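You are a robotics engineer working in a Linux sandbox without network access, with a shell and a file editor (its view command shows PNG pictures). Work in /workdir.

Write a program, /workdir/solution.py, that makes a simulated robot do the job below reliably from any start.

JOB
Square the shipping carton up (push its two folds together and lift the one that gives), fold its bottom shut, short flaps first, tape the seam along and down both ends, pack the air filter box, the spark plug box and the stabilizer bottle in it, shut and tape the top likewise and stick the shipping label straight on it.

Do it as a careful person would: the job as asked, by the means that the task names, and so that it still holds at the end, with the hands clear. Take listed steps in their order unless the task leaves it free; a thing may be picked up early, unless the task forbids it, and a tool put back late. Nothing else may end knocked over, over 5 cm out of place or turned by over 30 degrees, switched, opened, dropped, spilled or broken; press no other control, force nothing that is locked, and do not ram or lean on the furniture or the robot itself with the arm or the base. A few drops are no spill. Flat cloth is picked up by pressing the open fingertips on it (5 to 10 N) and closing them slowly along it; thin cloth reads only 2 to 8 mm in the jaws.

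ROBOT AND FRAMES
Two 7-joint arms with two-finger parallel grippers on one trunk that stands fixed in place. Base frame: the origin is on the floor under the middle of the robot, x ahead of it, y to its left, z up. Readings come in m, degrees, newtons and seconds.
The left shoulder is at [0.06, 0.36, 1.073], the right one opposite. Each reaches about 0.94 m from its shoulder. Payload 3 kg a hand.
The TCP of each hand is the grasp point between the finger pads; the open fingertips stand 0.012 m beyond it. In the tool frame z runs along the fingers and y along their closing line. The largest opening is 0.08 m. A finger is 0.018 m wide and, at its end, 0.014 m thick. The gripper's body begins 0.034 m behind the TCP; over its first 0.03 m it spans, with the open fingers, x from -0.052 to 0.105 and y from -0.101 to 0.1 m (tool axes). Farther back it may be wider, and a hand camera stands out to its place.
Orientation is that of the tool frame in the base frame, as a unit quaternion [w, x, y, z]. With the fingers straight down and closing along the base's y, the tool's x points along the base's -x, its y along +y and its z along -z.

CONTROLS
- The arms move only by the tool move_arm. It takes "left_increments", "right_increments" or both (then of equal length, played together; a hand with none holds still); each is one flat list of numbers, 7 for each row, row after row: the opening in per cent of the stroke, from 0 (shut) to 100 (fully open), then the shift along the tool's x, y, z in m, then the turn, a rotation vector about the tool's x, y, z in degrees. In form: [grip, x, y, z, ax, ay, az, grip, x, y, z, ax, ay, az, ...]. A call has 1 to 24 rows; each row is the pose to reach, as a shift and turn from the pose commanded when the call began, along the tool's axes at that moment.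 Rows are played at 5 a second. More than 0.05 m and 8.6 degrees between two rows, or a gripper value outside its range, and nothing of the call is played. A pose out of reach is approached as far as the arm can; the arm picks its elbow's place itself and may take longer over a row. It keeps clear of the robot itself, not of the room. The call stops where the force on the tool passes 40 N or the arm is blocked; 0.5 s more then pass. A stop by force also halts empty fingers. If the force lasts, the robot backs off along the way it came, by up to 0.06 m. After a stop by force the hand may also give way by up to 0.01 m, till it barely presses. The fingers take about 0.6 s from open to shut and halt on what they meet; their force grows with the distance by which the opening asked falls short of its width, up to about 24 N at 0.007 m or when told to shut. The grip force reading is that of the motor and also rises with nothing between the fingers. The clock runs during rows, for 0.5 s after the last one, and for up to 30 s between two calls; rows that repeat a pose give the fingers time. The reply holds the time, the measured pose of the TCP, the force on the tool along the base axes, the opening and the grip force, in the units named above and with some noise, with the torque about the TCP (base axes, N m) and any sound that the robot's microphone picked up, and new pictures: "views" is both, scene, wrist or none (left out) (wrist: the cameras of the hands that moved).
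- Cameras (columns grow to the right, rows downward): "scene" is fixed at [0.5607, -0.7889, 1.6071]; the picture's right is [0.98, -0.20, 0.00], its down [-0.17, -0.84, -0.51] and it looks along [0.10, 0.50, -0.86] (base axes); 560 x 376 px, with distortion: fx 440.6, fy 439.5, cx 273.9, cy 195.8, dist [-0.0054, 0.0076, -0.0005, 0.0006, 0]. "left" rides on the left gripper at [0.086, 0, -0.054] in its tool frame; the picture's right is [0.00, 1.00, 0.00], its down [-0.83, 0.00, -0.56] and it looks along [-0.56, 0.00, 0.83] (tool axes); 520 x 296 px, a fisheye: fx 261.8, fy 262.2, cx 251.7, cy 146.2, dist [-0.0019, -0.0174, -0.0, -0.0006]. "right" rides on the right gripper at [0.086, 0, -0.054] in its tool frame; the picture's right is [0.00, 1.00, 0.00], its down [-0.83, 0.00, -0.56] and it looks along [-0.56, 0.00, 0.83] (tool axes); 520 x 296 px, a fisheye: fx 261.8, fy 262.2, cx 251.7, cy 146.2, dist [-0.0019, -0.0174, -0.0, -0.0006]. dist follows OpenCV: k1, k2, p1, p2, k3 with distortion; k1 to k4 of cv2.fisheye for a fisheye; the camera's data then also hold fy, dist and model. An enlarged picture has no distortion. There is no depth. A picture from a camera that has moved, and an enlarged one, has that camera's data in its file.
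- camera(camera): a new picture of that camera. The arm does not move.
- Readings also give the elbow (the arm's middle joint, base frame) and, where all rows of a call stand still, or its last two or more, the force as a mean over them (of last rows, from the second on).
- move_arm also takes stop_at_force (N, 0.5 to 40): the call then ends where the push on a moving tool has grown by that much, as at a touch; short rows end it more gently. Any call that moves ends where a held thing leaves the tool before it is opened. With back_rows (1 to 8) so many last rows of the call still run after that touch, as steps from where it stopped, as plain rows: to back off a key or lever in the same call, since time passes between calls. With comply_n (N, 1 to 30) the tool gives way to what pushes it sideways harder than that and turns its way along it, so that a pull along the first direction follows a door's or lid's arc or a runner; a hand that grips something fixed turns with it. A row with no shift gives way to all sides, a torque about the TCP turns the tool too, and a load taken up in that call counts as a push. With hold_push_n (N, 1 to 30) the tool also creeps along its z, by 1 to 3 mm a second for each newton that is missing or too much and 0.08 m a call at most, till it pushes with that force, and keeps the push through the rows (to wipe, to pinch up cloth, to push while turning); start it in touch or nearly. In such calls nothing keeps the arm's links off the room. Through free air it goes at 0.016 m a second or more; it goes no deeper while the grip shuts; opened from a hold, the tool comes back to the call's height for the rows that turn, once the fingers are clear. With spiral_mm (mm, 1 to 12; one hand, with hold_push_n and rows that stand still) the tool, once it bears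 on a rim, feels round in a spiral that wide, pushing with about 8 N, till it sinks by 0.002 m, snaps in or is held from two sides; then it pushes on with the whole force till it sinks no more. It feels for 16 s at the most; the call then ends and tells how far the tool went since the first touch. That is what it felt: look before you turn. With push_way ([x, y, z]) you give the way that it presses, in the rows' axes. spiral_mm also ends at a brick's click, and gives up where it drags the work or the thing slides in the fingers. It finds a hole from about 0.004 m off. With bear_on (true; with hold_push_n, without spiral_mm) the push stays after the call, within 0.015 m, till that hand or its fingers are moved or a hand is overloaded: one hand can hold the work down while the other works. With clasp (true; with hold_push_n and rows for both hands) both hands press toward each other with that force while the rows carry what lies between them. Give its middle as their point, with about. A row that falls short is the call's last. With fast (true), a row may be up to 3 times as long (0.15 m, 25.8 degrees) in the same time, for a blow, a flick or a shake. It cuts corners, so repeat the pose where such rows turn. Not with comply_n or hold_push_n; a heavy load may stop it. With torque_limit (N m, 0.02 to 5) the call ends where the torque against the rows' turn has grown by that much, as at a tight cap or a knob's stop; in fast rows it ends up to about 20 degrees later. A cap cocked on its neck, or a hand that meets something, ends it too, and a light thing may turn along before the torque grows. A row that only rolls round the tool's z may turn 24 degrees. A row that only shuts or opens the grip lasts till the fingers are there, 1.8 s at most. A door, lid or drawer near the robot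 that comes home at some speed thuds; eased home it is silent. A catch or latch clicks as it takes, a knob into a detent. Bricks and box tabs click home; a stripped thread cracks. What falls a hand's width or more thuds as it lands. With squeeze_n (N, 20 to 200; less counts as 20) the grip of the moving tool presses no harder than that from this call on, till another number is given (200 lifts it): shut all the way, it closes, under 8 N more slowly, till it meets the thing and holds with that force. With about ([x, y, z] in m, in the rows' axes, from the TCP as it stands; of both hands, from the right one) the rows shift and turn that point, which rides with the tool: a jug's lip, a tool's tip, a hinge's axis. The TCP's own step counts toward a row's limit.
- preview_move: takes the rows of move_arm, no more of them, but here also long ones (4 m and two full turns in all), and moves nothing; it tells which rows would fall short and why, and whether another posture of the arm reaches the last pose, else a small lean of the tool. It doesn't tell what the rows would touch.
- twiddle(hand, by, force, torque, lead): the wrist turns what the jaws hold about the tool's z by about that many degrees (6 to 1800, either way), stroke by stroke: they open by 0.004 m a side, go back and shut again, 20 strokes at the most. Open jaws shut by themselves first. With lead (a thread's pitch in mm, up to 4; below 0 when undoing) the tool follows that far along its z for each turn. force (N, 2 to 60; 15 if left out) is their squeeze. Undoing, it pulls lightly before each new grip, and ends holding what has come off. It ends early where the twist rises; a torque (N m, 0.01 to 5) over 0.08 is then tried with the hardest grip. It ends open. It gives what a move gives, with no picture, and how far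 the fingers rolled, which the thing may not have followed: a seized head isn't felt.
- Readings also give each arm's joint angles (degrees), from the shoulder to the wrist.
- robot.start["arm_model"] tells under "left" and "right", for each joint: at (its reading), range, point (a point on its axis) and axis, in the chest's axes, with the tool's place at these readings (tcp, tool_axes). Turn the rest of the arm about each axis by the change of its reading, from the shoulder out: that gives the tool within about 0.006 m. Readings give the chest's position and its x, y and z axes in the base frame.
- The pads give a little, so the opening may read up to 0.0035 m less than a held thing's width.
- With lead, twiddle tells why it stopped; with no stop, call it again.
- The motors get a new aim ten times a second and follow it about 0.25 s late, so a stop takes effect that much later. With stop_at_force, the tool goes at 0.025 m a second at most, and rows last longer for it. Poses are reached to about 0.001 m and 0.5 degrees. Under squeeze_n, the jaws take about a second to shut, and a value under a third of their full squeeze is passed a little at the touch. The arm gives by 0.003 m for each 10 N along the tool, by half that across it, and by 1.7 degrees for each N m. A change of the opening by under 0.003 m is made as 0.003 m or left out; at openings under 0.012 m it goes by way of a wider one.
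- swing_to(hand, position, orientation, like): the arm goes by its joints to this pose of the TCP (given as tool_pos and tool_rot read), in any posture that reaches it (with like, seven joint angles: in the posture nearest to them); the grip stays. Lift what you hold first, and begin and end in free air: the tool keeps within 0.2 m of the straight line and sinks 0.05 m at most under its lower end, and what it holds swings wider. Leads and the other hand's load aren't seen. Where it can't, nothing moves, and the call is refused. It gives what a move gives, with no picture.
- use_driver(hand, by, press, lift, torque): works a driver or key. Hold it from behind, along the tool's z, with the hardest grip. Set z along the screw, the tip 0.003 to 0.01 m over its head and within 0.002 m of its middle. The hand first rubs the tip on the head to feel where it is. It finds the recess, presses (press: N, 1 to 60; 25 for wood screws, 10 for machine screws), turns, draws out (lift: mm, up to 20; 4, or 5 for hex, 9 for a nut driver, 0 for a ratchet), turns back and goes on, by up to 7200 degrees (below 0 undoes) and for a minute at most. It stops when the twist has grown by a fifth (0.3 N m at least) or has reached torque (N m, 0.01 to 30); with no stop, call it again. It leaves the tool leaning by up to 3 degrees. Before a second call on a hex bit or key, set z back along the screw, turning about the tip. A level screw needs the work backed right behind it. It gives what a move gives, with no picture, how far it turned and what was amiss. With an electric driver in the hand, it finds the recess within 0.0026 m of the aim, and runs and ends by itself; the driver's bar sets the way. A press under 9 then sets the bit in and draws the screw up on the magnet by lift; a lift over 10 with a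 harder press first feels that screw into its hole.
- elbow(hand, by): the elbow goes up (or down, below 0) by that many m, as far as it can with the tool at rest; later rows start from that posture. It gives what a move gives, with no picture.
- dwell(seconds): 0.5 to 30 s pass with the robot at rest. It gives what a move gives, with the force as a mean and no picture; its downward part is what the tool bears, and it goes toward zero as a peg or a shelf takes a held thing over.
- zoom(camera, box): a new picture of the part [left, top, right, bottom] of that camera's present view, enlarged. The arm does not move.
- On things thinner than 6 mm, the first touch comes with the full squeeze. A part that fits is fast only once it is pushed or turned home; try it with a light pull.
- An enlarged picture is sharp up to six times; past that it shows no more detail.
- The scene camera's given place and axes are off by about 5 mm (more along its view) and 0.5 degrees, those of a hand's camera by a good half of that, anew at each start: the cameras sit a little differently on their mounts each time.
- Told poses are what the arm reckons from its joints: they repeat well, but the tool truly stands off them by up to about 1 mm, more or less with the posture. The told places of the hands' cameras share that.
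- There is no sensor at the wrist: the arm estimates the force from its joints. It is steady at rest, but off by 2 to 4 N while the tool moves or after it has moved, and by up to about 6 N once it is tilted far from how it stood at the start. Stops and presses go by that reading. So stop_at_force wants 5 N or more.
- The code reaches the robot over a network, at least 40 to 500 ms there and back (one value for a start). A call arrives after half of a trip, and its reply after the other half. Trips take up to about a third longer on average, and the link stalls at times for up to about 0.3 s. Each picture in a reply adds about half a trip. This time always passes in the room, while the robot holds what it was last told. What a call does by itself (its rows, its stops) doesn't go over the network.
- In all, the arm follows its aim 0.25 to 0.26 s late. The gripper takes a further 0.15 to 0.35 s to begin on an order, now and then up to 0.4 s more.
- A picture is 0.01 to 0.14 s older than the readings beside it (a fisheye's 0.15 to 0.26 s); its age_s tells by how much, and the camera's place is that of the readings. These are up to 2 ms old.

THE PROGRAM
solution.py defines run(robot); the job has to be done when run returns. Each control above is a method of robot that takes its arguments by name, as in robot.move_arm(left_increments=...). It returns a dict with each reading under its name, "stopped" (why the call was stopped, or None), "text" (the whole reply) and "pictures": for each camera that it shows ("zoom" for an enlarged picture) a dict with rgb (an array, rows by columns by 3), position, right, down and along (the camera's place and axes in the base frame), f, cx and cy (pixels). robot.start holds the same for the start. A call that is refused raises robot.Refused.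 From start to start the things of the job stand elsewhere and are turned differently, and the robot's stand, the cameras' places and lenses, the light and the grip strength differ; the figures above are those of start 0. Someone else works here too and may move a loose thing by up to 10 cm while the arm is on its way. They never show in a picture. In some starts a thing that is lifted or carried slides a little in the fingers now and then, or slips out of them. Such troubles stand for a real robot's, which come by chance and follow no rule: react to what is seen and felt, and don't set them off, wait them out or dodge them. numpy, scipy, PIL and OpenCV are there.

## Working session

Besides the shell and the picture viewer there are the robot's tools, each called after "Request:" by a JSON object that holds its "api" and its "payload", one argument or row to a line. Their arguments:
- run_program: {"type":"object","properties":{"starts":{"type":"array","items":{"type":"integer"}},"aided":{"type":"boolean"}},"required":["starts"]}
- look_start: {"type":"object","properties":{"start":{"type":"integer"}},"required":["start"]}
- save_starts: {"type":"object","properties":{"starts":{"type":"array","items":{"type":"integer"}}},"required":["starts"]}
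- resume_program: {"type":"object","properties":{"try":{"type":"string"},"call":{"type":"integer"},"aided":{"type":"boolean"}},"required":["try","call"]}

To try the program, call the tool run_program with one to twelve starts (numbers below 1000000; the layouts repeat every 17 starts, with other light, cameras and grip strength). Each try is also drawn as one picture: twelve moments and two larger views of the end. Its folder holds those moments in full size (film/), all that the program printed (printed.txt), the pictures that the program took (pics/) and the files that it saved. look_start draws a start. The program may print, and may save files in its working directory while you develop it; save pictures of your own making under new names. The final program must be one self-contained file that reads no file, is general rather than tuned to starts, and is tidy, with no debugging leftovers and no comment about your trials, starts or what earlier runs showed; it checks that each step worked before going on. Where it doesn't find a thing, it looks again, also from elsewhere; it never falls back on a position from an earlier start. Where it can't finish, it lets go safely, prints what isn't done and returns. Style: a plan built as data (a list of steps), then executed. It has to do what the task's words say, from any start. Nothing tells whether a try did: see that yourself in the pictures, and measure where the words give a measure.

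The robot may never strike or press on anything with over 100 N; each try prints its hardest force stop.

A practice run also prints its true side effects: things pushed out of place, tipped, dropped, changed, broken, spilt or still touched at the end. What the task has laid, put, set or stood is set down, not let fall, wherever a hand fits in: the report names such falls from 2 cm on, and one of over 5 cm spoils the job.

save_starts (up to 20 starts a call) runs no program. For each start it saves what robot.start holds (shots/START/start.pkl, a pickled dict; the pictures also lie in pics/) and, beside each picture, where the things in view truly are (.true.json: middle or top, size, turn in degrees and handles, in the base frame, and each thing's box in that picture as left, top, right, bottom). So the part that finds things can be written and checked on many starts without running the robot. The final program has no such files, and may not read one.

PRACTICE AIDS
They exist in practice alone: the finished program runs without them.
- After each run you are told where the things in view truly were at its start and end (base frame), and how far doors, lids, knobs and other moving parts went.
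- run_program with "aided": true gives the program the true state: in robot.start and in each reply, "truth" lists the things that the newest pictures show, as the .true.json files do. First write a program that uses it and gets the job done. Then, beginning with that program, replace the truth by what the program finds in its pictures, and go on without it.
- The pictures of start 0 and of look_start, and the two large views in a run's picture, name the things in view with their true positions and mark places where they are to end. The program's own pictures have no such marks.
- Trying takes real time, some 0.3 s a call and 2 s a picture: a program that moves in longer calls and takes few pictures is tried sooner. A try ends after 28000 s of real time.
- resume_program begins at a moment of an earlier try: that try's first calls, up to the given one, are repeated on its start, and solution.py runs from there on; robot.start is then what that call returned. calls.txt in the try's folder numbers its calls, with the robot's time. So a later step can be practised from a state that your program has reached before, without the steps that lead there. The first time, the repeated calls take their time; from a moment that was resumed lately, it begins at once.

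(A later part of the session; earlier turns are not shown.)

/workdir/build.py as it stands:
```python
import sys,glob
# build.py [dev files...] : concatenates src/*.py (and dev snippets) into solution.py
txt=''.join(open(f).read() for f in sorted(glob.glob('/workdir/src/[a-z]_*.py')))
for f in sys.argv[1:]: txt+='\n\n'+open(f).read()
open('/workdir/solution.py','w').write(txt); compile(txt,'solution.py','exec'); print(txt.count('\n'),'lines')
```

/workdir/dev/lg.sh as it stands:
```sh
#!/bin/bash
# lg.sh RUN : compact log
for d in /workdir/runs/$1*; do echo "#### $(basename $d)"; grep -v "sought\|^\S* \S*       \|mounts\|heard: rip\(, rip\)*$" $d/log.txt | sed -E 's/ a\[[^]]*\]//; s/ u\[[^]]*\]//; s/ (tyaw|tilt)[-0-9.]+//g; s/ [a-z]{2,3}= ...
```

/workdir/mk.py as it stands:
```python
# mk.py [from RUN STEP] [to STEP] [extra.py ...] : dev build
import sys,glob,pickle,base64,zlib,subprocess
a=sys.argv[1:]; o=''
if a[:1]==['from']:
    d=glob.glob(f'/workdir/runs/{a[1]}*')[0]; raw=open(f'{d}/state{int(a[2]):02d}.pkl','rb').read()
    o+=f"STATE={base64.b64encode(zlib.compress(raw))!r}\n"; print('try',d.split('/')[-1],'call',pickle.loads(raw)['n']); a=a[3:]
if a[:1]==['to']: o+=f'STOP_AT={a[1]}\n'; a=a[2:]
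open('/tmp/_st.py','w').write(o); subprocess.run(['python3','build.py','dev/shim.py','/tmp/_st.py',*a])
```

```bash
cd /workdir && cat src/j_bench.py
```

```text
# ---------------------------------------------------------------- keeping track of the table

PARKED = {"left": Pose(np.array([0.42, 0.42, 1.08]), DOWN, 100), "right": Pose(np.array([0.42, -0.62, 1.08]), DOWN, 100)}
# x, y, z and twist of the stops from which each hand's camera surveys the table
SURVEY = {"right": [(0.53, -0.33, 1.08, 0), (0.64, -0.15, 1.02, -70), (0.68, -0.52, 1.02, 70), (0.62, -0.56, 1.0, 0)],
          "left": [(0.56, -0.22, 1.03, 15), (0.66, -0.06, 1.02, -80), (0.64, 0.06, 1.0, 0)]}
SURE_OF_CARTON = 0.42


def looking(target, towards, distance, dip):
    """The hand whose camera looks at a target from so far, toward a bearing and down by an angle."""
    R = aim(blend(heading(towards), -Z, dip + 34), -heading(towards))
    return Pose(target - distance * blend(heading(towards), -Z, dip) - R @ CAMERA, R, 100)


class Bench:
    """What is known of the table, kept up to date with the hands' cameras."""

    def __init__(self, rig):
        self.rig = rig
        self.mounts = {hand: np.zeros(6) for hand in HANDS}
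        self.carton, self.front = None, None
        self.things, self.packed = {}, {}
        self.doubted, self.unwatched = set(), {LEAFLET}

    def solids(self, *without):
        return [solid._replace(half=np.maximum(solid.half, 0.007))
                for name, thing in self.things.items() if name not in without for solid in thing.solids()]

    def obstacles(self, *without):
        return self.solids(*without) + (self.carton.bulk() if self.carton else [])

    def park(self, hand):
        if np.linalg.norm(self.rig.told[hand].p - PARKED[hand].p) > 0.01:
            self.rig.travel(hand, PARKED[hand], self.obstacles())

    def go(self, hand, pose, then=()):
        """Take one hand to a pose, after parking the other one if that is in its way."""
        points = [self.rig.outline(hand, stage) for stage in densify([pose, *then])]
        beyond = (pose.p[1] - self.rig.told[OTHER[hand]].p[1]) * (1 if hand == "right" else -1)
        if beyond > -0.15 or clearance(np.vstack(points), self.rig.other_hand(hand)) < 0.04:
            self.park(OTHER[hand])
        self.rig.travel(hand, pose, self.obstacles(), then)

    def go_both(self, paths, boxes=()):
        """Take both hands to where their paths begin; the right one first if it is on the left one's side."""
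        crossed = self.rig.told["right"].p[1] > paths["left"][0].p[1] - 0.22
        for hand in HANDS[::-1] if crossed else HANDS:
            self.rig.travel(hand, paths[hand][0], self.obstacles() + list(boxes), paths[hand][1:])

    def view(self, hand, pose=None):
        if pose:
            self.go(hand, pose)
        picture = self.rig.call("camera", camera=hand)["pictures"][hand]
        return View(picture, gripping(self.rig.pose(hand), grip_for(self.rig.gap(hand))), self.mounts[hand],
                    self.rig.other_hand(hand))

    def survey(self):
        """Find the flat carton, the table's edge and the other things, and how the cameras sit on the hands."""
        self.carton, self.things = None, {}
        offset = np.random.default_rng(int(self.rig.reading["clock"])).uniform(-0.03, 0.03, 3) * [1, 1, 0]
        views = []
        for hand, stops in SURVEY.items():
            self.park(OTHER[hand])
            views += [self.view(hand, Pose(np.array(stop[:3]) + offset, level(stop[3]) @ DOWN, 100)) for stop in stops]
        _, flat = find_carton(views, [lying(SHARED + [0.04, -0.07, 0], -90, 2)], (0.16, 0.22), 50)
        flat = lying(flat.c, flat.yaw, 2)

        def model(v):
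            self.mounts["left"][:], self.mounts["right"][:] = v[3:9], v[9:]
            return flat.moved(*v[:3]).solids()

        best = fit(views, model, np.zeros(15), [0.02, 0.02, 5] + ([0.003] * 3 + [0.0055] * 3) * 2,
                   reaches=(9, 7, 5, 3, 2, 2), noise=4)
        shares = [agreement([view], model(best)) for view in views]
        require(all(share > 0.35 for share, count in shares if count > 60), "the flat carton is not clearly seen")
        self.carton = flat.moved(*best[:3])
        self.front = table_front([view.behind(self.carton.solids()) for view in views])
        likeness, leaflet = find(LEAFLET, views, [np.array([1.05, -0.3, TABLE + 0.04])])
        if likeness > LIKELY:
            self.things[LEAFLET] = leaflet
        for name in (FEEDER, GUN, *GOODS):
            self.seek(name, views)

    def confirm(self, name, views):
        """Whether the pictures show a thing about where it is thought to be; its place is then corrected."""
        views = [view.behind(self.obstacles(name)) for view in views]
        match = snapped(views, self.things[name])
        if match.likeness(views) > LIKELY:
            self.things[name] = match
        return self.things[name] is match

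    def locate(self, name, views):
        """Whether the pictures show a thing in the open carton or anywhere on the table."""
        if self.is_inside(name, views):
            return True
        views = [view.behind(self.obstacles(name)) for view in views]
        match = snapped(views, self.things[name]) if name in self.things else None
        likeness = match.likeness(views) if match else 0
        if likeness < CERTAIN:
            likeness, match = best_of([(likeness + 0.05, match), find(name, views, coloured_places(name, views))])
        found = likeness > LIKELY and match.c[0] < FARTHEST
        if found:
            self.things[name] = match
        return found

    def is_inside(self, name, views):
        """Whether the pictures show a good in the open carton; it then counts as packed."""
        carton = self.carton
        if name not in GOODS or carton.far_flaps.min() < 90 or carton.u[2] < 0.9 or carton.flaps.max() > 0:
            return False
        views = [view.behind(carton.solids()) for view in views]
        places = [place for place in coloured_places(name, views, FLOOR)
                  if distance_to(Box(carton.c, carton.M, HALF), place) < 0 and any(view.sees(place[None]) for view in views)]
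        match = find(name, views, places, FLOOR)[1]
        if match:
            self.packed[name] = match
            self.things.pop(name, None)
        return bool(match)

    def showing(self, name, views):
        """Those of the pictures that should show nearly all of a thing from near."""
        thing = self.things[name]
        points = np.vstack([rim(solid) for solid in thing.solids()[:thing.kind.painted]])
        near = [view.behind(self.obstacles(name)) for view in views if np.linalg.norm(view.p - thing.c) < 0.65]
        return [view for view in near if view.sees(points).mean() > 0.85]

    def views_of(self, target, boxes):
        """Two pictures of a place on the table, from near and from where the least is in the way."""
        hand = HANDS[int(target[1] < -0.1)]
        arm, spots, options = self.rig.arms[hand], skin(drum(at_height(target, TABLE + 0.025), UPRIGHT, 0.04, 0.01)), []
        for ahead, aside in itertools.product((0.03, 0.11), (-25, 25, -55, 55, -85, 85, 0)):
            towards = bearing(target - arm.shoulder) + aside
            pose = looking(at_height(target, TABLE) + ahead * heading(towards), towards, 0.42, 54)
            while clearance(self.rig.outline(hand, pose), self.obstacles()) < 0.03:
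                pose = shifted(pose, 0.03 * Z)
            if arm.stretch(pose.p, pose.R[:, 2]) < STRETCH - 0.01:
                options.append((hidden(spots, pose.p + pose.R @ CAMERA, boxes).sum(), aside, pose))
        views = {}
        for _, aside, pose in sorted(options, key=lambda option: option[0]):
            if len(views) < 2 and aside not in views:
                with contextlib.suppress(Trouble):
                    views[aside] = self.view(hand, pose)
        return list(views.values())

    def seek(self, name, views=()):
        """Find a thing in the given pictures, if they show it plainly; or look where it was, and then all over the table."""
        if views and self.locate(name, views):
            if name in self.packed or (self.things[name].M[2, 2] > 0.99 and self.showing(name, views)):
                return
        last = self.things[name].c if name in self.things else SHARED
        grid = [np.array([x, y, TABLE]) for x in (0.62, 0.84) for y in (-0.72, -0.44, -0.16, 0.12)]
        for target in sorted([last] + grid, key=lambda target: np.linalg.norm(target - last)):
            for _ in range(3):
                if not self.locate(name, self.views_of(target, self.obstacles(name))):
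                    break
                if name in self.packed or np.linalg.norm((self.things[name].c - target)[:2]) < 0.07:
                    return
                target = self.things[name].c
        raise Trouble(f"the {name} is not to be seen")

    def look(self, *guesses):
        """Find the carton, which should be in one of the guessed states, from both sides; then check the rest."""
        self.carton, before = guesses[0], self.carton
        if any(abs(guess.n[2]) > 0.9 for guess in guesses):
            guesses += tuple(lying(before.c, -90, skew) for skew in (2, 25, 40, 55, 70))
        for aside, distance in (60, 0.48), (35, 0.55), (80, 0.5):
            self.go_both({hand: [looking(guesses[0].c, towards, distance, 44)]
                          for hand, towards in zip(HANDS, (-aside, aside))}, before.bulk())
            for hand in HANDS:
                self.rig.straighten(hand)
            views = [self.view(hand) for hand in HANDS]
            behind = [view.behind(self.solids()) for view in views]
            share, carton = fitted_carton(behind, guesses[0])
            if share < SURE_OF_CARTON + 0.1:
                share, carton = best_of([(share, carton), find_carton(behind, guesses, 0.13, 45)])
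            if share > SURE_OF_CARTON:
                self.carton = carton
                self.review(views)
                return views
        self.carton = before
        raise Trouble("the carton is not clearly seen")

    def review(self, views=()):
        """Look for the things that are in doubt, and for those that the pictures should show and don't."""
        for name, thing in self.things.items():
            clear = self.showing(name, views)
            if clear and name not in self.unwatched and max(thing.likeness(clear), snapped(clear, thing).likeness(clear)) < 0.45:
                self.doubted.add(name)
        for name in sorted(self.doubted):
            with contextlib.suppress(Trouble):
                self.seek(name, views)
                self.doubted.remove(name)
```

```bash
cd /workdir && cp -r src bak/src_0800 && python3 mk.py && wc -l solution.py && cat dev/tr.sh
```

```text
2378 lines
2378 solution.py
#!/bin/bash
# tr.sh RUN : only the unusual lines
for d in /workdir/runs/$1*; do echo "#### $(basename $d) $(tail -1 $d/trace.txt | cut -d' ' -f1,2)"; awk '/== /{s=$0; next} /TROUBLE|STOP|heard|swing|feel|gun slide|False|taken|PACKED|label/{if(s){print s; s=""} print}' $d/log.txt | grep -v "heard: rip\(, rip\)*$\|^\S* \S*       " | sed -E 's/  +/ /g; s/\(the readings are from after the stop\)//; s/; the commanded pose[^[]*/ /; s/stopped in row//; s/the force on the tool//; s/ cpu[0-9]+//' | cut -c1-${2:-170}; done
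```

Request:
{"api": "run_program", "payload": {
  "starts": [12,13,14,15,16,5,8,10],
  "aided": true
}}

```text
start 12: the program ran to its end; ended at 1245 s after 507 calls; force stops 1, the hardest at 47 N; side effects: none; picture: runs/084_start12/film.png
truly, at the start (base frame, m): shipping carton middle [0.656, -0.22, 0.742], turned -93.0 degrees; air filter box middle [0.631, 0.018, 0.756], turned 40.0 degrees; shipping carton inside top [0.611, -0.218, 0.818], turned -93.0 degrees; spark plug box middle [0.736, 0.009, 0.753], turned 86.0 degrees; stabilizer bottle middle [0.81, 0.176, 0.779], turned -146.0 degrees; shipping label middle [0.83, 0.041, 0.815], turned -90.0 degrees; label feeder middle [0.856, 0.041, 0.777], turned -90.0 degrees; shipping carton back bottom flap middle [0.56, -0.365, 0.751], turned to 0.0 degrees (shut 90.0, open 0.0); shipping carton back wall middle [0.648, -0.37, 0.751], turned to 178.0 degrees (shut 90.0, open 0.0); shipping carton front bottom flap middle [0.567, -0.216, 0.742], turned to 0.0 degrees (shut 90.0, open 0.0); shipping carton left bottom flap middle [0.573, -0.181, 0.748], turned to 0.0 degrees (shut 90.0, open 0.0); shipping carton left wall middle [0.658, -0.185, 0.748], turned to 2.0 degrees (shut 90.0, open 0.0); shipping carton back top flap middle [0.737, -0.374, 0.751], turned to 0.0 degrees (shut 90.0, open 0.0); shipping carton front top flap middle [0.744, -0.225, 0.742], turned to 0.0 degrees (shut 90.0, open 0.0); shipping carton left top flap middle [0.742, -0.189, 0.748], turned to 0.0 degrees (shut 90.0, open 0.0); pawl block middle [0.69, 0.515, 0.748], turned -90.0 degrees
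truly, at the end (base frame, m): shipping carton middle [0.67, -0.144, 0.792], turned -1.0 degrees; shipping label middle [0.671, -0.183, 0.845], turned -90.0 degrees; pawl block middle [0.69, 0.515, 0.748], turned -90.0 degrees
truly, parts that move: shipping carton back bottom flap turns from 90 (shut) to 0 (open) degrees: 0 at the start, -1.2 to 90.3 on the way, 90 at the end; shipping carton back wall turns from 90 (shut) to 0 (open) degrees: 178 at the start, 45 to 178 on the way, 91.3 at the end; shipping carton front bottom flap turns from 90 (shut) to 0 (open) degrees: 0 at the start, -1.8 to 90.3 on the way, 90 at the end; shipping carton left bottom flap turns from 90 (shut) to 0 (open) degrees: 0 at the start, 0 to 141.1 on the way, 89.7 at the end; shipping carton left wall turns from 90 (shut) to 0 (open) degrees: 2 at the start, 2 to 135 on the way, 88.7 at the end; shipping carton back top flap turns from 90 (shut) to 0 (open) degrees: 0 at the start, -88.3 to 90.3 on the way, 90.2 at the end; shipping carton front top flap turns from 90 (shut) to 0 (open) degrees: 0 at the start, -86.5 to 90.3 on the way, 90.3 at the end; shipping carton left top flap turns from 90 (shut) to 0 (open) degrees: 0 at the start, -83.1 to 141.3 on the way, 90 at the end
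Trouble with 'tape the bottom seam': the right arm stopped short (stopped in row 5 (right hand): the held thing left the tool; the commanded pose is now the measured one)
Trouble with 'pack the stabilizer bottle': the right arm stopped short (stopped in row 4 (right hand): the held thing left the tool; the commanded pose is now the measured one)
Trouble with 'lay the label on the top': the left arm stopped short (stopped in row 1 (left hand): the force on the tool passed its limit at 47 N (the readings are from after the stop); the commanded pose is now the measured one)
Done.

start 13: the program ran to its end; ended at 1229 s after 470 calls; force stops 0; side effects: none; picture: runs/084_start13/film.png
truly, at the start (base frame, m): air filter box middle [0.641, 0.086, 0.756], turned 139.0 degrees; shipping carton inside top [0.688, -0.18, 0.818], turned -116.0 degrees; spark plug box middle [0.743, 0.155, 0.753], turned 82.0 degrees; stabilizer bottle middle [0.605, 0.204, 0.779], turned 166.0 degrees; shipping label middle [0.903, 0.078, 0.815], turned -116.0 degrees; shipping carton back bottom flap middle [0.584, -0.296, 0.751], turned to 0.0 degrees (shut 90.0, open 0.0); shipping carton right bottom flap middle [0.572, -0.329, 0.744], turned to -0.0 degrees (shut 90.0, open 0.0); shipping carton back wall middle [0.664, -0.334, 0.751], turned to 178.0 degrees (shut 90.0, open 0.0); shipping carton right wall middle [0.648, -0.366, 0.744], turned to 2.0 degrees (shut 90.0, open 0.0); shipping carton front bottom flap middle [0.649, -0.161, 0.742], turned to 0.0 degrees (shut 90.0, open 0.0); shipping carton left bottom flap middle [0.667, -0.131, 0.748], turned to 0.0 degrees (shut 90.0, open 0.0)
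truly, at the end (base frame, m): shipping carton middle [0.672, -0.142, 0.792], turned -1.0 degrees; shipping label middle [0.672, -0.182, 0.845], turned -91.0 degrees
truly, parts that move: shipping carton back bottom flap turns from 90 (shut) to 0 (open) degrees: 0 at the start, 0 to 90.3 on the way, 90 at the end; shipping carton right bottom flap turns from 90 (shut) to 0 (open) degrees: -0 at the start, -0 to 143.1 on the way, 89.7 at the end; shipping carton back wall turns from 90 (shut) to 0 (open) degrees: 178 at the start, 45 to 178 on the way, 90.2 at the end; shipping carton right wall turns from 90 (shut) to 0 (open) degrees: 2 at the start, 2 to 135 on the way, 89.8 at the end; shipping carton front bottom flap turns from 90 (shut) to 0 (open) degrees: 0 at the start, -1 to 90.3 on the way, 90 at the end; shipping carton left bottom flap turns from 90 (shut) to 0 (open) degrees: 0 at the start, 0 to 140 on the way, 89.7 at the end; shipping carton right top flap turns from 90 (shut) to 0 (open) degrees: -0 at the start, -84.3 to 141.5 on the way, 90 at the end; shipping carton back top flap turns from 90 (shut) to 0 (open) degrees: 0 at the start, -86.4 to 90.3 on the way, 90.2 at the end
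Trouble with 'clear a place to work': the left arm stopped short (stopped in row 5 (left hand): the held thing left the tool; the commanded pose is now the measured one)
Trouble with 'lay the flat carton straight': could not lay the flat carton straight
Done.

start 14: the program ran to its end; ended at 1137 s after 459 calls; force stops 0; side effects: none; picture: runs/084_start14/film.png
truly, at the start (base frame, m): shipping carton middle [0.665, -0.193, 0.742], turned -93.0 degrees; air filter box middle [0.626, 0.103, 0.756], turned 55.0 degrees; shipping carton inside top [0.62, -0.191, 0.818], turned -93.0 degrees; spark plug box middle [0.751, 0.049, 0.753], turned 20.0 degrees; stabilizer bottle middle [0.834, 0.151, 0.779], turned 73.0 degrees; shipping label middle [0.865, 0.033, 0.815], turned -108.0 degrees; shipping carton back bottom flap middle [0.568, -0.338, 0.751], turned to 0.0 degrees (shut 90.0, open 0.0); shipping carton front bottom flap middle [0.576, -0.189, 0.742], turned to 0.0 degrees (shut 90.0, open 0.0); shipping carton left bottom flap middle [0.581, -0.154, 0.748], turned to 0.0 degrees (shut 90.0, open 0.0); shipping carton back wall middle [0.657, -0.343, 0.751], turned to 178.0 degrees (shut 90.0, open 0.0); shipping carton right bottom flap middle [0.571, -0.374, 0.744], turned to -0.0 degrees (shut 90.0, open 0.0); shipping carton left wall middle [0.666, -0.158, 0.748], turned to 2.0 degrees (shut 90.0, open 0.0); shipping carton right wall middle [0.655, -0.378, 0.744], turned to 2.0 degrees (shut 90.0, open 0.0); shipping carton back top flap middle [0.746, -0.347, 0.751], turned to 0.0 degrees (shut 90.0, open 0.0); shipping carton front top flap middle [0.753, -0.198, 0.742], turned to 0.0 degrees (shut 90.0, open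 0.0); shipping carton left top flap middle [0.751, -0.162, 0.748], turned to 0.0 degrees (shut 90.0, open 0.0)
truly, at the end (base frame, m): shipping carton middle [0.67, -0.145, 0.792], turned 0.0 degrees; shipping label middle [0.673, -0.186, 0.845], turned -91.0 degrees
truly, parts that move: shipping carton back bottom flap turns from 90 (shut) to 0 (open) degrees: 0 at the start, -0.2 to 90.3 on the way, 90 at the end; shipping carton front bottom flap turns from 90 (shut) to 0 (open) degrees: 0 at the start, -1.1 to 90.3 on the way, 90 at the end; shipping carton left bottom flap turns from 90 (shut) to 0 (open) degrees: 0 at the start, 0 to 141 on the way, 89.7 at the end; shipping carton back wall turns from 90 (shut) to 0 (open) degrees: 178 at the start, 45 to 178 on the way, 90.8 at the end; shipping carton right bottom flap turns from 90 (shut) to 0 (open) degrees: -0 at the start, -0 to 142.6 on the way, 89.7 at the end; shipping carton left wall turns from 90 (shut) to 0 (open) degrees: 2 at the start, 2 to 135 on the way, 89.2 at the end; shipping carton right wall turns from 90 (shut) to 0 (open) degrees: 2 at the start, 2 to 135 on the way, 89.2 at the end; shipping carton back top flap turns from 90 (shut) to 0 (open) degrees: 0 at the start, -87.4 to 90.3 on the way, 90.2 at the end
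Trouble with 'clear a place to work': the hand met something at the air filter box
Done.

start 15: the program ran to its end; ended at 1094 s after 466 calls; force stops 0; side effects: none; picture: runs/084_start15/film.png
truly, at the start (base frame, m): shipping carton middle [0.678, -0.276, 0.742], turned -83.0 degrees; air filter box middle [0.661, -0.083, 0.756], turned 178.0 degrees; shipping carton inside top [0.633, -0.281, 0.818], turned -83.0 degrees; spark plug box middle [0.756, 0.088, 0.753], turned 1.0 degrees; stabilizer bottle middle [0.617, -0.005, 0.779], turned 87.0 degrees; shipping label middle [0.792, -0.081, 0.815], turned -84.0 degrees; shipping carton back bottom flap middle [0.608, -0.436, 0.751], turned to 0.0 degrees (shut 90.0, open 0.0); shipping carton right bottom flap middle [0.616, -0.47, 0.744], turned to -0.0 degrees (shut 90.0, open 0.0); shipping carton front bottom flap middle [0.59, -0.287, 0.742], turned to 0.0 degrees (shut 90.0, open 0.0); shipping carton left bottom flap middle [0.589, -0.251, 0.748], turned to 0.0 degrees (shut 90.0, open 0.0); shipping carton back wall middle [0.696, -0.425, 0.751], turned to 178.0 degrees (shut 90.0, open 0.0); shipping carton right wall middle [0.7, -0.46, 0.744], turned to 2.0 degrees (shut 90.0, open 0.0); shipping carton left wall middle [0.673, -0.241, 0.748], turned to 2.0 degrees (shut 90.0, open 0.0); shipping carton back top flap middle [0.784, -0.414, 0.751], turned to 0.0 degrees (shut 90.0, open 0.0); label feeder middle [0.817, -0.078, 0.777], turned -84.0 degrees
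truly, at the end (base frame, m): shipping carton middle [0.649, -0.183, 0.792], turned 0.0 degrees; shipping label middle [0.792, -0.081, 0.815], turned -84.0 degrees; shipping carton front top flap middle [0.65, -0.222, 0.843], turned to 90.3 degrees (shut 90.0, open 0.0); shipping carton back top flap middle [0.651, -0.299, 0.843], turned to 90.3 degrees (shut 90.0, open 0.0); shipping carton left top flap middle [0.576, -0.26, 0.839], turned to 90.0 degrees (shut 90.0, open 0.0); shipping carton back wall middle [0.651, -0.337, 0.792], turned to 90.4 degrees (shut 90.0, open 0.0); shipping carton left wall middle [0.538, -0.261, 0.792], turned to 89.6 degrees (shut 90.0, open 0.0); label feeder middle [0.817, -0.078, 0.777], turned -84.0 degrees; red tape gun middle [0.766, -0.629, 0.769], turned 21.0 degrees
truly, parts that move: shipping carton back bottom flap turns from 90 (shut) to 0 (open) degrees: 0 at the start, -1.4 to 90.3 on the way, 90 at the end; shipping carton right bottom flap turns from 90 (shut) to 0 (open) degrees: -0 at the start, -0 to 141.6 on the way, 89.7 at the end; shipping carton front bottom flap turns from 90 (shut) to 0 (open) degrees: 0 at the start, -2 to 90.3 on the way, 90 at the end; shipping carton left bottom flap turns from 90 (shut) to 0 (open) degrees: 0 at the start, 0 to 140.8 on the way, 89.7 at the end; shipping carton back wall turns from 90 (shut) to 0 (open) degrees: 178 at the start, 45 to 178 on the way, 90.4 at the end; shipping carton right wall turns from 90 (shut) to 0 (open) degrees: 2 at the start, 2 to 135 on the way, 89.6 at the end; shipping carton left wall turns from 90 (shut) to 0 (open) degrees: 2 at the start, 2 to 135 on the way, 89.6 at the end; shipping carton back top flap turns from 90 (shut) to 0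 (open) degrees: 0 at the start, -88.6 to 90.3 on the way, 90.3 at the end
Trouble with 'lay the label on the top': there is no room for the left hand at [ 0.69 -0.09  0.82]
Trouble with 'lay the label on the top': there is no room for the left hand at [ 0.69 -0.09  0.82]
Trouble with 'lay the label on the top': there is no room for the left hand at [ 0.69 -0.09  0.82]
Trouble with 'lay the label on the top': there is no room for the left hand at [ 0.69 -0.09  0.82]
Trouble with 'lay the label on the top': there is no room for the left hand at [ 0.69 -0.09  0.82]
Not done: lay the label on the top; press the label down; put the tape gun back; take the hands away

start 16: the program ran to its end; ended at 669 s after 240 calls; force stops 3, the hardest at 88 N; side effects: none; picture: runs/084_start16/film.png
truly, at the start (base frame, m): shipping carton middle [0.71, -0.23, 0.742], turned -90.0 degrees; air filter box middle [0.631, 0.077, 0.756], turned -9.0 degrees; shipping carton inside top [0.665, -0.23, 0.818], turned -90.0 degrees; spark plug box middle [0.626, -0.032, 0.753], turned -31.0 degrees; stabilizer bottle middle [0.76, 0.157, 0.779], turned -172.0 degrees; shipping label middle [0.85, 0.025, 0.815], turned -90.0 degrees; shipping carton back bottom flap middle [0.621, -0.38, 0.751], turned to 0.0 degrees (shut 90.0, open 0.0); shipping carton right bottom flap middle [0.625, -0.415, 0.744], turned to -0.0 degrees (shut 90.0, open 0.0); shipping carton front bottom flap middle [0.621, -0.23, 0.742], turned to 0.0 degrees (shut 90.0, open 0.0); shipping carton left bottom flap middle [0.625, -0.195, 0.748], turned to 0.0 degrees (shut 90.0, open 0.0); shipping carton back wall middle [0.71, -0.38, 0.751], turned to 178.0 degrees (shut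 90.0, open 0.0); shipping carton right wall middle [0.71, -0.415, 0.744], turned to 2.0 degrees (shut 90.0, open 0.0); pawl block middle [0.69, 0.515, 0.748], turned -90.0 degrees; label feeder middle [0.876, 0.025, 0.777], turned -90.0 degrees; shipping carton left wall middle [0.71, -0.195, 0.748], turned to 2.0 degrees (shut 90.0, open 0.0); scrap tray middle [0.83, 0.485, 0.755], turned -90.0 degrees
truly, at the end (base frame, m): shipping carton middle [0.661, -0.261, 0.866], turned -6.0 degrees; air filter box middle [0.637, 0.125, 0.756], turned -10.0 degrees; shipping carton inside top [0.669, -0.185, 0.911], turned -6.0 degrees; spark plug box middle [0.736, 0.025, 0.753], turned -31.0 degrees; stabilizer bottle middle [0.76, 0.157, 0.779], turned -172.0 degrees; shipping label middle [0.85, 0.025, 0.815], turned -90.0 degrees; shipping carton front bottom flap middle [0.665, -0.223, 0.917], turned to 90.2 degrees (shut 90.0, open 0.0); shipping carton left bottom flap middle [0.599, -0.179, 0.913], turned to 90.0 degrees (shut 90.0, open 0.0); shipping carton back bottom flap middle [0.68, -0.147, 0.917], turned to 90.3 degrees (shut 90.0, open 0.0); shipping carton back wall middle [0.684, -0.109, 0.866], turned to 92.6 degrees (shut 90.0, open 0.0); shipping carton left wall middle [0.561, -0.173, 0.866], turned to 87.4 degrees (shut 90.0, open 0.0); shipping carton right bottom flap middle [0.746, -0.191, 0.913], turned to 90.0 degrees (shut 90.0, open 0.0); shipping carton front top flap middle [0.661, -0.26, 0.778], turned to 1.1 degrees (shut 90.0, open 0.0); shipping carton right wall middle [0.783, -0.197, 0.866], turned to 87.4 degrees (shut 90.0, open 0.0); shipping carton left top flap middle [0.561, -0.173, 0.782], turned to -0.0 degrees (shut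 90.0, open 0.0); shipping carton back top flap middle [0.684, -0.11, 0.778], turned to 1.2 degrees (shut 90.0, open 0.0)
truly, parts that move: shipping carton back bottom flap turns from 90 (shut) to 0 (open) degrees: 0 at the start, -0.9 to 90.3 on the way, 90.3 at the end; shipping carton right bottom flap turns from 90 (shut) to 0 (open) degrees: -0 at the start, -0 to 142.7 on the way, 90 at the end; shipping carton front bottom flap turns from 90 (shut) to 0 (open) degrees: 0 at the start, -1.1 to 90.3 on the way, 90.2 at the end; shipping carton left bottom flap turns from 90 (shut) to 0 (open) degrees: 0 at the start, 0 to 142.3 on the way, 90 at the end; shipping carton back wall turns from 90 (shut) to 0 (open) degrees: 178 at the start, 45 to 178 on the way, 92.6 at the end; shipping carton right wall turns from 90 (shut) to 0 (open) degrees: 2 at the start, 2 to 135 on the way, 87.4 at the end; shipping carton left wall turns from 90 (shut) to 0 (open) degrees: 2 at the start, 2 to 135 on the way, 87.4 at the end; shipping carton back top flap turns from 90 (shut) to 0 (open) degrees: 0 at the start, -0.1 to 1.2 on the way, 1.2 at the end
Trouble with 'tape the bottom seam': the tape does not run from wall to wall
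Trouble with 'tape the bottom seam': the right arm stopped short (stopped in row 8 (right hand): the held thing left the tool; the commanded pose is now the measured one)
Trouble with 'tape the bottom seam': the right arm stopped short (stopped in row 17 (right hand): the force on the tool passed its limit at 87 N (the readings are from after the stop); the commanded pose is now the measured one)
Trouble with 'tape the bottom seam': the right arm stopped short (stopped in row 17 (right hand): the force on the tool passed its limit at 88 N (the readings are from after the stop); the commanded pose is now the measured one)
Trouble with 'tape the bottom seam': the right arm stopped short (stopped in row 17 (right hand): the force on the tool passed its limit at 82 N (the readings are from after the stop); the commanded pose is now the measured one)
Not done: tape the bottom seam; tip it on one end; stand it on its bottom; spread the short top flaps; turn the carton for packing; spread the long top flaps; pack the air filter box; pack the spark plug box; pack the stabilizer bottle; raise the long top flaps; turn the carton to fold the short top flaps; fold the short top flaps in; turn the carton to fold the long top flaps; fold the long top flaps over them; tape the top seam; lay the label on the top; press the label down; put the tape gun back; take the hands away

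start 5: the program ran to its end; ended at 1256 s after 447 calls; force stops 0; side effects: none; picture: runs/084_start5/film.png
truly, at the start (base frame, m): shipping carton middle [0.759, -0.254, 0.742], turned -94.0 degrees; air filter box middle [0.601, 0.07, 0.756], turned 82.0 degrees; shipping carton inside top [0.715, -0.25, 0.818], turned -94.0 degrees; spark plug box middle [0.604, -0.158, 0.753], turned -117.0 degrees; stabilizer bottle middle [0.753, 0.154, 0.779], turned 19.0 degrees; shipping label middle [0.748, 0.011, 0.815], turned -66.0 degrees; shipping carton back bottom flap middle [0.659, -0.396, 0.751], turned to 0.0 degrees (shut 90.0, open 0.0); shipping carton front bottom flap middle [0.671, -0.247, 0.742], turned to 0.0 degrees (shut 90.0, open 0.0); shipping carton left bottom flap middle [0.677, -0.212, 0.748], turned to 0.0 degrees (shut 90.0, open 0.0); shipping carton right bottom flap middle [0.66, -0.432, 0.744], turned to -0.0 degrees (shut 90.0, open 0.0); shipping carton back wall middle [0.748, -0.403, 0.751], turned to 178.0 degrees (shut 90.0, open 0.0); shipping carton left wall middle [0.762, -0.219, 0.748], turned to 2.0 degrees (shut 90.0, open 0.0); shipping carton right wall middle [0.745, -0.438, 0.744], turned to 2.0 degrees (shut 90.0, open 0.0); label feeder middle [0.772, 0.021, 0.777], turned -66.0 degrees; shipping carton back top flap middle [0.836, -0.41, 0.751], turned to 0.0 degrees (shut 90.0, open 0.0); shipping carton front top flap middle [0.848, -0.26, 0.742], turned to 0.0 degrees (shut 90.0, open 0.0)
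truly, at the end (base frame, m): shipping carton middle [0.654, -0.173, 0.792], turned 4.0 degrees; shipping label middle [0.658, -0.214, 0.845], turned -85.0 degrees; pawl block middle [0.69, 0.515, 0.748], turned -90.0 degrees
truly, parts that move: shipping carton back bottom flap turns from 90 (shut) to 0 (open) degrees: 0 at the start, 0 to 90.3 on the way, 90 at the end; shipping carton front bottom flap turns from 90 (shut) to 0 (open) degrees: 0 at the start, -1.1 to 90.3 on the way, 90 at the end; shipping carton left bottom flap turns from 90 (shut) to 0 (open) degrees: 0 at the start, 0 to 140.6 on the way, 89.7 at the end; shipping carton right bottom flap turns from 90 (shut) to 0 (open) degrees: -0 at the start, -0 to 142.4 on the way, 89.7 at the end; shipping carton back wall turns from 90 (shut) to 0 (open) degrees: 178 at the start, 45.3 to 178 on the way, 90.2 at the end; shipping carton left wall turns from 90 (shut) to 0 (open) degrees: 2 at the start, 2 to 134.7 on the way, 89.8 at the end; shipping carton right wall turns from 90 (shut) to 0 (open) degrees: 2 at the start, 2 to 134.7 on the way, 89.8 at the end; shipping carton back top flap turns from 90 (shut) to 0 (open) degrees: 0 at the start, -87.9 to 90.3 on the way, 90.2 at the end
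Done.

start 8: the program ran to its end; ended at 1116 s after 449 calls; force stops 0; side effects: none; picture: runs/084_start8/film.png
truly, at the start (base frame, m): shipping carton middle [0.682, -0.176, 0.742], turned -83.0 degrees; air filter box middle [0.781, 0.136, 0.756], turned 147.0 degrees; shipping carton inside top [0.638, -0.182, 0.818], turned -83.0 degrees; spark plug box middle [0.687, 0.017, 0.753], turned -120.0 degrees; stabilizer bottle middle [0.896, 0.199, 0.779], turned -169.0 degrees; shipping label middle [0.902, 0.042, 0.815], turned -87.0 degrees; shipping carton back bottom flap middle [0.612, -0.336, 0.751], turned to 0.0 degrees (shut 90.0, open 0.0); shipping carton right bottom flap middle [0.62, -0.37, 0.744], turned to -0.0 degrees (shut 90.0, open 0.0); shipping carton back wall middle [0.7, -0.325, 0.751], turned to 178.0 degrees (shut 90.0, open 0.0); shipping carton right wall middle [0.704, -0.36, 0.744], turned to 2.0 degrees (shut 90.0, open 0.0); shipping carton front bottom flap middle [0.594, -0.187, 0.742], turned to 0.0 degrees (shut 90.0, open 0.0); shipping carton left bottom flap middle [0.594, -0.152, 0.748], turned to 0.0 degrees (shut 90.0, open 0.0); shipping carton back top flap middle [0.788, -0.314, 0.751], turned to 0.0 degrees (shut 90.0, open 0.0); shipping carton right top flap middle [0.789, -0.35, 0.744], turned to -0.0 degrees (shut 90.0, open 0.0); shipping carton left wall middle [0.678, -0.141, 0.748], turned to 2.0 degrees (shut 90.0, open 0.0)
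truly, at the end (base frame, m): shipping carton middle [0.655, -0.09, 0.792], turned 5.0 degrees; shipping label middle [0.66, -0.133, 0.845], turned -85.0 degrees
truly, parts that move: shipping carton back bottom flap turns from 90 (shut) to 0 (open) degrees: 0 at the start, 0 to 90.3 on the way, 90 at the end; shipping carton right bottom flap turns from 90 (shut) to 0 (open) degrees: -0 at the start, -0 to 143 on the way, 89.7 at the end; shipping carton back wall turns from 90 (shut) to 0 (open) degrees: 178 at the start, 45 to 178 on the way, 90.9 at the end; shipping carton right wall turns from 90 (shut) to 0 (open) degrees: 2 at the start, 2 to 135 on the way, 89.1 at the end; shipping carton front bottom flap turns from 90 (shut) to 0 (open) degrees: 0 at the start, -0.4 to 90.3 on the way, 90 at the end; shipping carton left bottom flap turns from 90 (shut) to 0 (open) degrees: 0 at the start, 0 to 142.1 on the way, 89.7 at the end; shipping carton back top flap turns from 90 (shut) to 0 (open) degrees: 0 at the start, -86.8 to 90.3 on the way, 90.2 at the end; shipping carton right top flap turns from 90 (shut) to 0 (open) degrees: -0 at the start, -84.7 to 147 on the way, 90 at the end
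Done.

start 10: the program ran to its end; ended at 1143 s after 457 calls; force stops 1, the hardest at 56 N; side effects: none; picture: runs/084_start10/film.png
truly, at the start (base frame, m): shipping carton middle [0.71, -0.28, 0.742], turned -90.0 degrees; air filter box middle [0.805, 0.106, 0.756], turned 30.0 degrees; shipping carton inside top [0.665, -0.28, 0.818], turned -90.0 degrees; spark plug box middle [0.739, -0.017, 0.753], turned -20.0 degrees; stabilizer bottle middle [0.67, 0.096, 0.779], turned -91.0 degrees; shipping label middle [0.85, -0.025, 0.815], turned -90.0 degrees; shipping carton back bottom flap middle [0.621, -0.43, 0.751], turned to 0.0 degrees (shut 90.0, open 0.0); shipping carton right bottom flap middle [0.625, -0.465, 0.744], turned to -0.0 degrees (shut 90.0, open 0.0); shipping carton front bottom flap middle [0.621, -0.28, 0.742], turned to 0.0 degrees (shut 90.0, open 0.0); shipping carton left bottom flap middle [0.625, -0.245, 0.748], turned to 0.0 degrees (shut 90.0, open 0.0); shipping carton back wall middle [0.71, -0.43, 0.751], turned to 178.0 degrees (shut 90.0, open 0.0); shipping carton right wall middle [0.71, -0.465, 0.744], turned to 2.0 degrees (shut 90.0, open 0.0); shipping carton left wall middle [0.71, -0.245, 0.748], turned to 2.0 degrees (shut 90.0, open 0.0)
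truly, at the end (base frame, m): shipping carton middle [0.67, -0.145, 0.792], turned 0.0 degrees; shipping label middle [0.672, -0.185, 0.845], turned -90.0 degrees; pawl block middle [0.69, 0.465, 0.748], turned -90.0 degrees
truly, parts that move: shipping carton back bottom flap turns from 90 (shut) to 0 (open) degrees: 0 at the start, 0 to 90.3 on the way, 90 at the end; shipping carton right bottom flap turns from 90 (shut) to 0 (open) degrees: -0 at the start, -0 to 141.3 on the way, 89.7 at the end; shipping carton front bottom flap turns from 90 (shut) to 0 (open) degrees: 0 at the start, -1.2 to 90.3 on the way, 90 at the end; shipping carton left bottom flap turns from 90 (shut) to 0 (open) degrees: 0 at the start, 0 to 140.5 on the way, 89.7 at the end; shipping carton back wall turns from 90 (shut) to 0 (open) degrees: 178 at the start, 45 to 178 on the way, 90.1 at the end; shipping carton right wall turns from 90 (shut) to 0 (open) degrees: 2 at the start, 2 to 135 on the way, 89.9 at the end; shipping carton left wall turns from 90 (shut) to 0 (open) degrees: 2 at the start, 2 to 135 on the way, 89.9 at the end; shipping carton back top flap turns from 90 (shut) to 0 (open) degrees: 0 at the start, -87.6 to 90.3 on the way, 90.2 at the end
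Trouble with 'lay the label on the top': the left arm stopped short (stopped in row 2 (left hand): the force on the tool passed its limit at 56 N (the readings are from after the stop); the commanded pose is now the measured one)
Done.
```

```bash
cd /workdir && dev/lg.sh 084_start16 200 | sed -n '/tape the bottom/,$p' | head -90
```

```text
[125 356s] == 8 tape the bottom seam cpu55
[125 356s] take right tape gun
[127 361s] confirm True 1.68 moved[0.3 0.1 0. ] tape gun c[ 0.7396 -0.6515 0.769 ] yaw11 ERR[ 0.6 -0.5 0. ]
[131 369s] taken gap 22.1 41.6
[135 385s] swing right [-60. 40. 72. 103. 45. 49. 66.] -> [-60. 39. 71. 103. 47. 50. 64.]
[137 387s] gun slide [0. 0. 0.] turn [0. 6.5 0. ] (array([-1.3, 1.3, -1.5]), 83)
[147 404s] feel 16.5 7.9 gap 22.1
[154 416s] feel 10.5 9.0 gap 22.1
[164 449s] feel 7.5 6.3 gap 21.8
[167 456s] ** heard: snap
[180 489s] swing left [ 28. -1. 5. 109. 6. 62. -29.] -> [ 13. -1. 20. 109. 6. 62. -29.]
[181 493s] swing right [-10. -16. -0. 123. 12. 69. -74.] -> [-10. -16. 0. 123. 12. 69. -74.]
[187 503s] look [0.63] 0.63 1 c[ 0.6705 -0.1881 0.8665] yaw-6.6 skew87 fl[90. 90. 90. 90.] ERR[-1.5 -0.4 0.5] max3.0
[187 503s] TROUBLE the tape does not run from wall to wall
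[187 503s] recover
[193 512s] look [0.62] 0.62 1 c[ 0.6703 -0.1881 0.8665] yaw-6.7 skew87 fl[83. 84. 74. 76.] ERR[-1.7 -0.4 0.5] max3.2
[193 512s] take right tape gun
[195 518s] confirm True 1.68 moved[-0.1 0.6 0. ] tape gun c[ 0.7436 -0.6507 0.769 ] yaw13 ERR[ 0.6 -0.7 0. ]
[199 526s] taken gap 22.1 41.6
[202 538s] ** heard: thud
[202 538s] STOP stopped in row 8 (right hand): the held thing left the tool [array([ 2., -1., -2.]), array([-2., -1., 3.])]
[202 538s] TROUBLE the right arm stopped short (stopped in row 8 (right hand): the held thing left the tool 
[202 538s] recover
[216 616s] look [0.64] 0.64 1 c[ 0.6706 -0.1858 0.8665] yaw-6.9 skew87 fl[84. 86. 74. 76.] ERR[-1.7 -0.8 0.5] max3.2
[216 616s] take right tape gun
[217 622s] STOP stopped in row 17 (right hand): the force on the tool passed its limit at 87 N  [array([ 1., -1., -2.]), array([-1., -1., 3.])]
[217 622s] TROUBLE the right arm stopped short (stopped in row 17 (right hand): the force on the tool passed its limit at 87 N  
[217 622s] recover
[224 634s] look [0.63] 0.63 1 c[ 0.6705 -0.186 0.8665] yaw-6.9 skew87 fl[85. 85. 73. 75.] ERR[-1.8 -1. 0.5] max3.4
[224 634s] take right tape gun
[225 639s] STOP stopped in row 17 (right hand): the force on the tool passed its limit at 88 N  [array([1., 0., 0.]), array([-1., 4., 3.])]
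[225 639s] TROUBLE the right arm stopped short (stopped in row 17 (right hand): the force on the tool passed its limit at 88 N  
[225 639s] recover
[232 651s] look [0.64] 0.64 1 c[ 0.6705 -0.1854 0.8665] yaw-6.9 skew87 fl[84. 87. 74. 76.] ERR[-1.7 -0.4 0.5] max3.2
[232 651s] take right tape gun
[233 657s] STOP stopped in row 17 (right hand): the force on the tool passed its limit at 82 N  [array([ 1., -1., -0.]), array([-2., 3., 3.])]
[233 657s] TROUBLE the right arm stopped short (stopped in row 17 (right hand): the force on the tool passed its limit at 82 N  
[233 657s] recover
[240 668s] look [0.64] 0.64 1 c[ 0.6705 -0.1855 0.8665] yaw-7.0 skew87 fl[84. 87. 74. 76.] ERR[-1.7 -0.5 0.5] max3.3
```

```bash
cd /workdir && for s in 10 12 15; do dev/lg.sh 084_start$s 220 | sed -n '/lay the label/,$p' | head -24; done
```

```text
[411 1018s] == 23 lay the label on the top cpu74
[419 1038s] STOP stopped in row 2 (left hand): the force on the tool passed its limit at 56 N  [array([1., 1., 2.]), array([ 1., -0., -0.])]
[419 1038s] TROUBLE the left arm stopped short (stopped in row 2 (left hand): the force on the tool passed its limit at 56 N  
[419 1038s] recover
[428 1058s] look [0.64] 0.64 1 c[ 0.6702 -0.2208 0.7922] yaw-0.1 skew90 fl[90. 90. 90. 90.] ERR[0.2 0.2 0.2] max0.6
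[446 1106s] look [0.65] 0.65 1 c[ 0.6694 -0.222 0.7922] yaw-0.2 skew90 fl[90. 90. 90. 90.] ERR[ 0.4 -0. 0.2] max0.9
[446 1106s] == 24 press the label down cpu78
[453 1134s] swing right [-13. -12. 0. 131. 13. 59. -80.] -> [-14. -13. 1. 131. 14. 58. -80.]
[455 1134s] look [0.64] 0.64 1 c[ 0.6695 -0.2222 0.7922] yaw-0.2 skew90 fl[90. 90. 90. 90.] ERR[ 0. -0.7 0.2] max0.9
[455 1134s] == 25 put the tape gun back cpu80
[455 1134s] == 26 take the hands away cpu80
[461 1122s] == 23 lay the label on the top cpu81
[469 1142s] STOP stopped in row 1 (left hand): the force on the tool passed its limit at 47 N  [array([ 1., -2., 2.]), array([-1., -1., 1.])]
[469 1142s] TROUBLE the left arm stopped short (stopped in row 1 (left hand): the force on the tool passed its limit at 47 N  
[469 1142s] recover
[478 1161s] look [0.65] 0.65 1 c[ 0.6694 -0.2205 0.7922] yaw-0.3 skew91 fl[90. 90. 90. 90.] ERR[-0.2 -0.3 0.2] max0.9
[496 1209s] look [0.65] 0.65 1 c[ 0.6701 -0.2217 0.7922] yaw-0.2 skew91 fl[90. 90. 90. 90.] ERR[ 0.2 -0.6 0.2] max1.1
[496 1209s] == 24 press the label down cpu85
[504 1236s] look [0.65] 0.65 1 c[ 0.6702 -0.2207 0.7922] yaw-0.4 skew91 fl[90. 90. 90. 90.] ERR[-0.6 -0.1 0.2] max1.1
[504 1236s] == 25 put the tape gun back cpu87
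[504 1236s] == 26 take the hands away cpu87
[414 1012s] == 23 lay the label on the top cpu69
[418 1018s] TROUBLE there is no room for the left hand at [ 0.69 -0.09 0.82]
[418 1018s] recover
[426 1032s] look [0.61] 0.61 1 c[ 0.6489 -0.261 0.7922] yaw0.1 skew90 fl[90. 90. 90. 90.] ERR[-1.1 -0.8 0.2] max1.7
[430 1039s] TROUBLE there is no room for the left hand at [ 0.69 -0.09 0.82]
[430 1039s] recover
[436 1048s] look [0.61] 0.61 1 c[ 0.6487 -0.2609 0.7922] yaw0.1 skew91 fl[90. 90. 90. 90.] ERR[-1.3 -0.7 0.2] max1.8
[440 1054s] TROUBLE there is no room for the left hand at [ 0.69 -0.09 0.82]
[440 1054s] recover
[446 1063s] look [0.61] 0.61 1 c[ 0.6488 -0.2613 0.7922] yaw-0.0 skew91 fl[90. 90. 90. 90.] ERR[-1.2 -1. 0.2] max2.0
[450 1069s] TROUBLE there is no room for the left hand at [ 0.69 -0.09 0.82]
[450 1069s] recover
[456 1078s] look [0.6] 0.6 1 c[ 0.6488 -0.2612 0.7922] yaw0.0 skew91 fl[90. 90. 90. 90.] ERR[-1.2 -0.9 0.2] max1.9
[460 1085s] TROUBLE there is no room for the left hand at [ 0.69 -0.09 0.82]
[460 1085s] recover
[466 1094s] look [0.59] 0.59 1 c[ 0.6487 -0.2612 0.7922] yaw0.1 skew91 fl[90. 90. 90. 90.] ERR[-1.3 -0.9 0.2] max2.0
```

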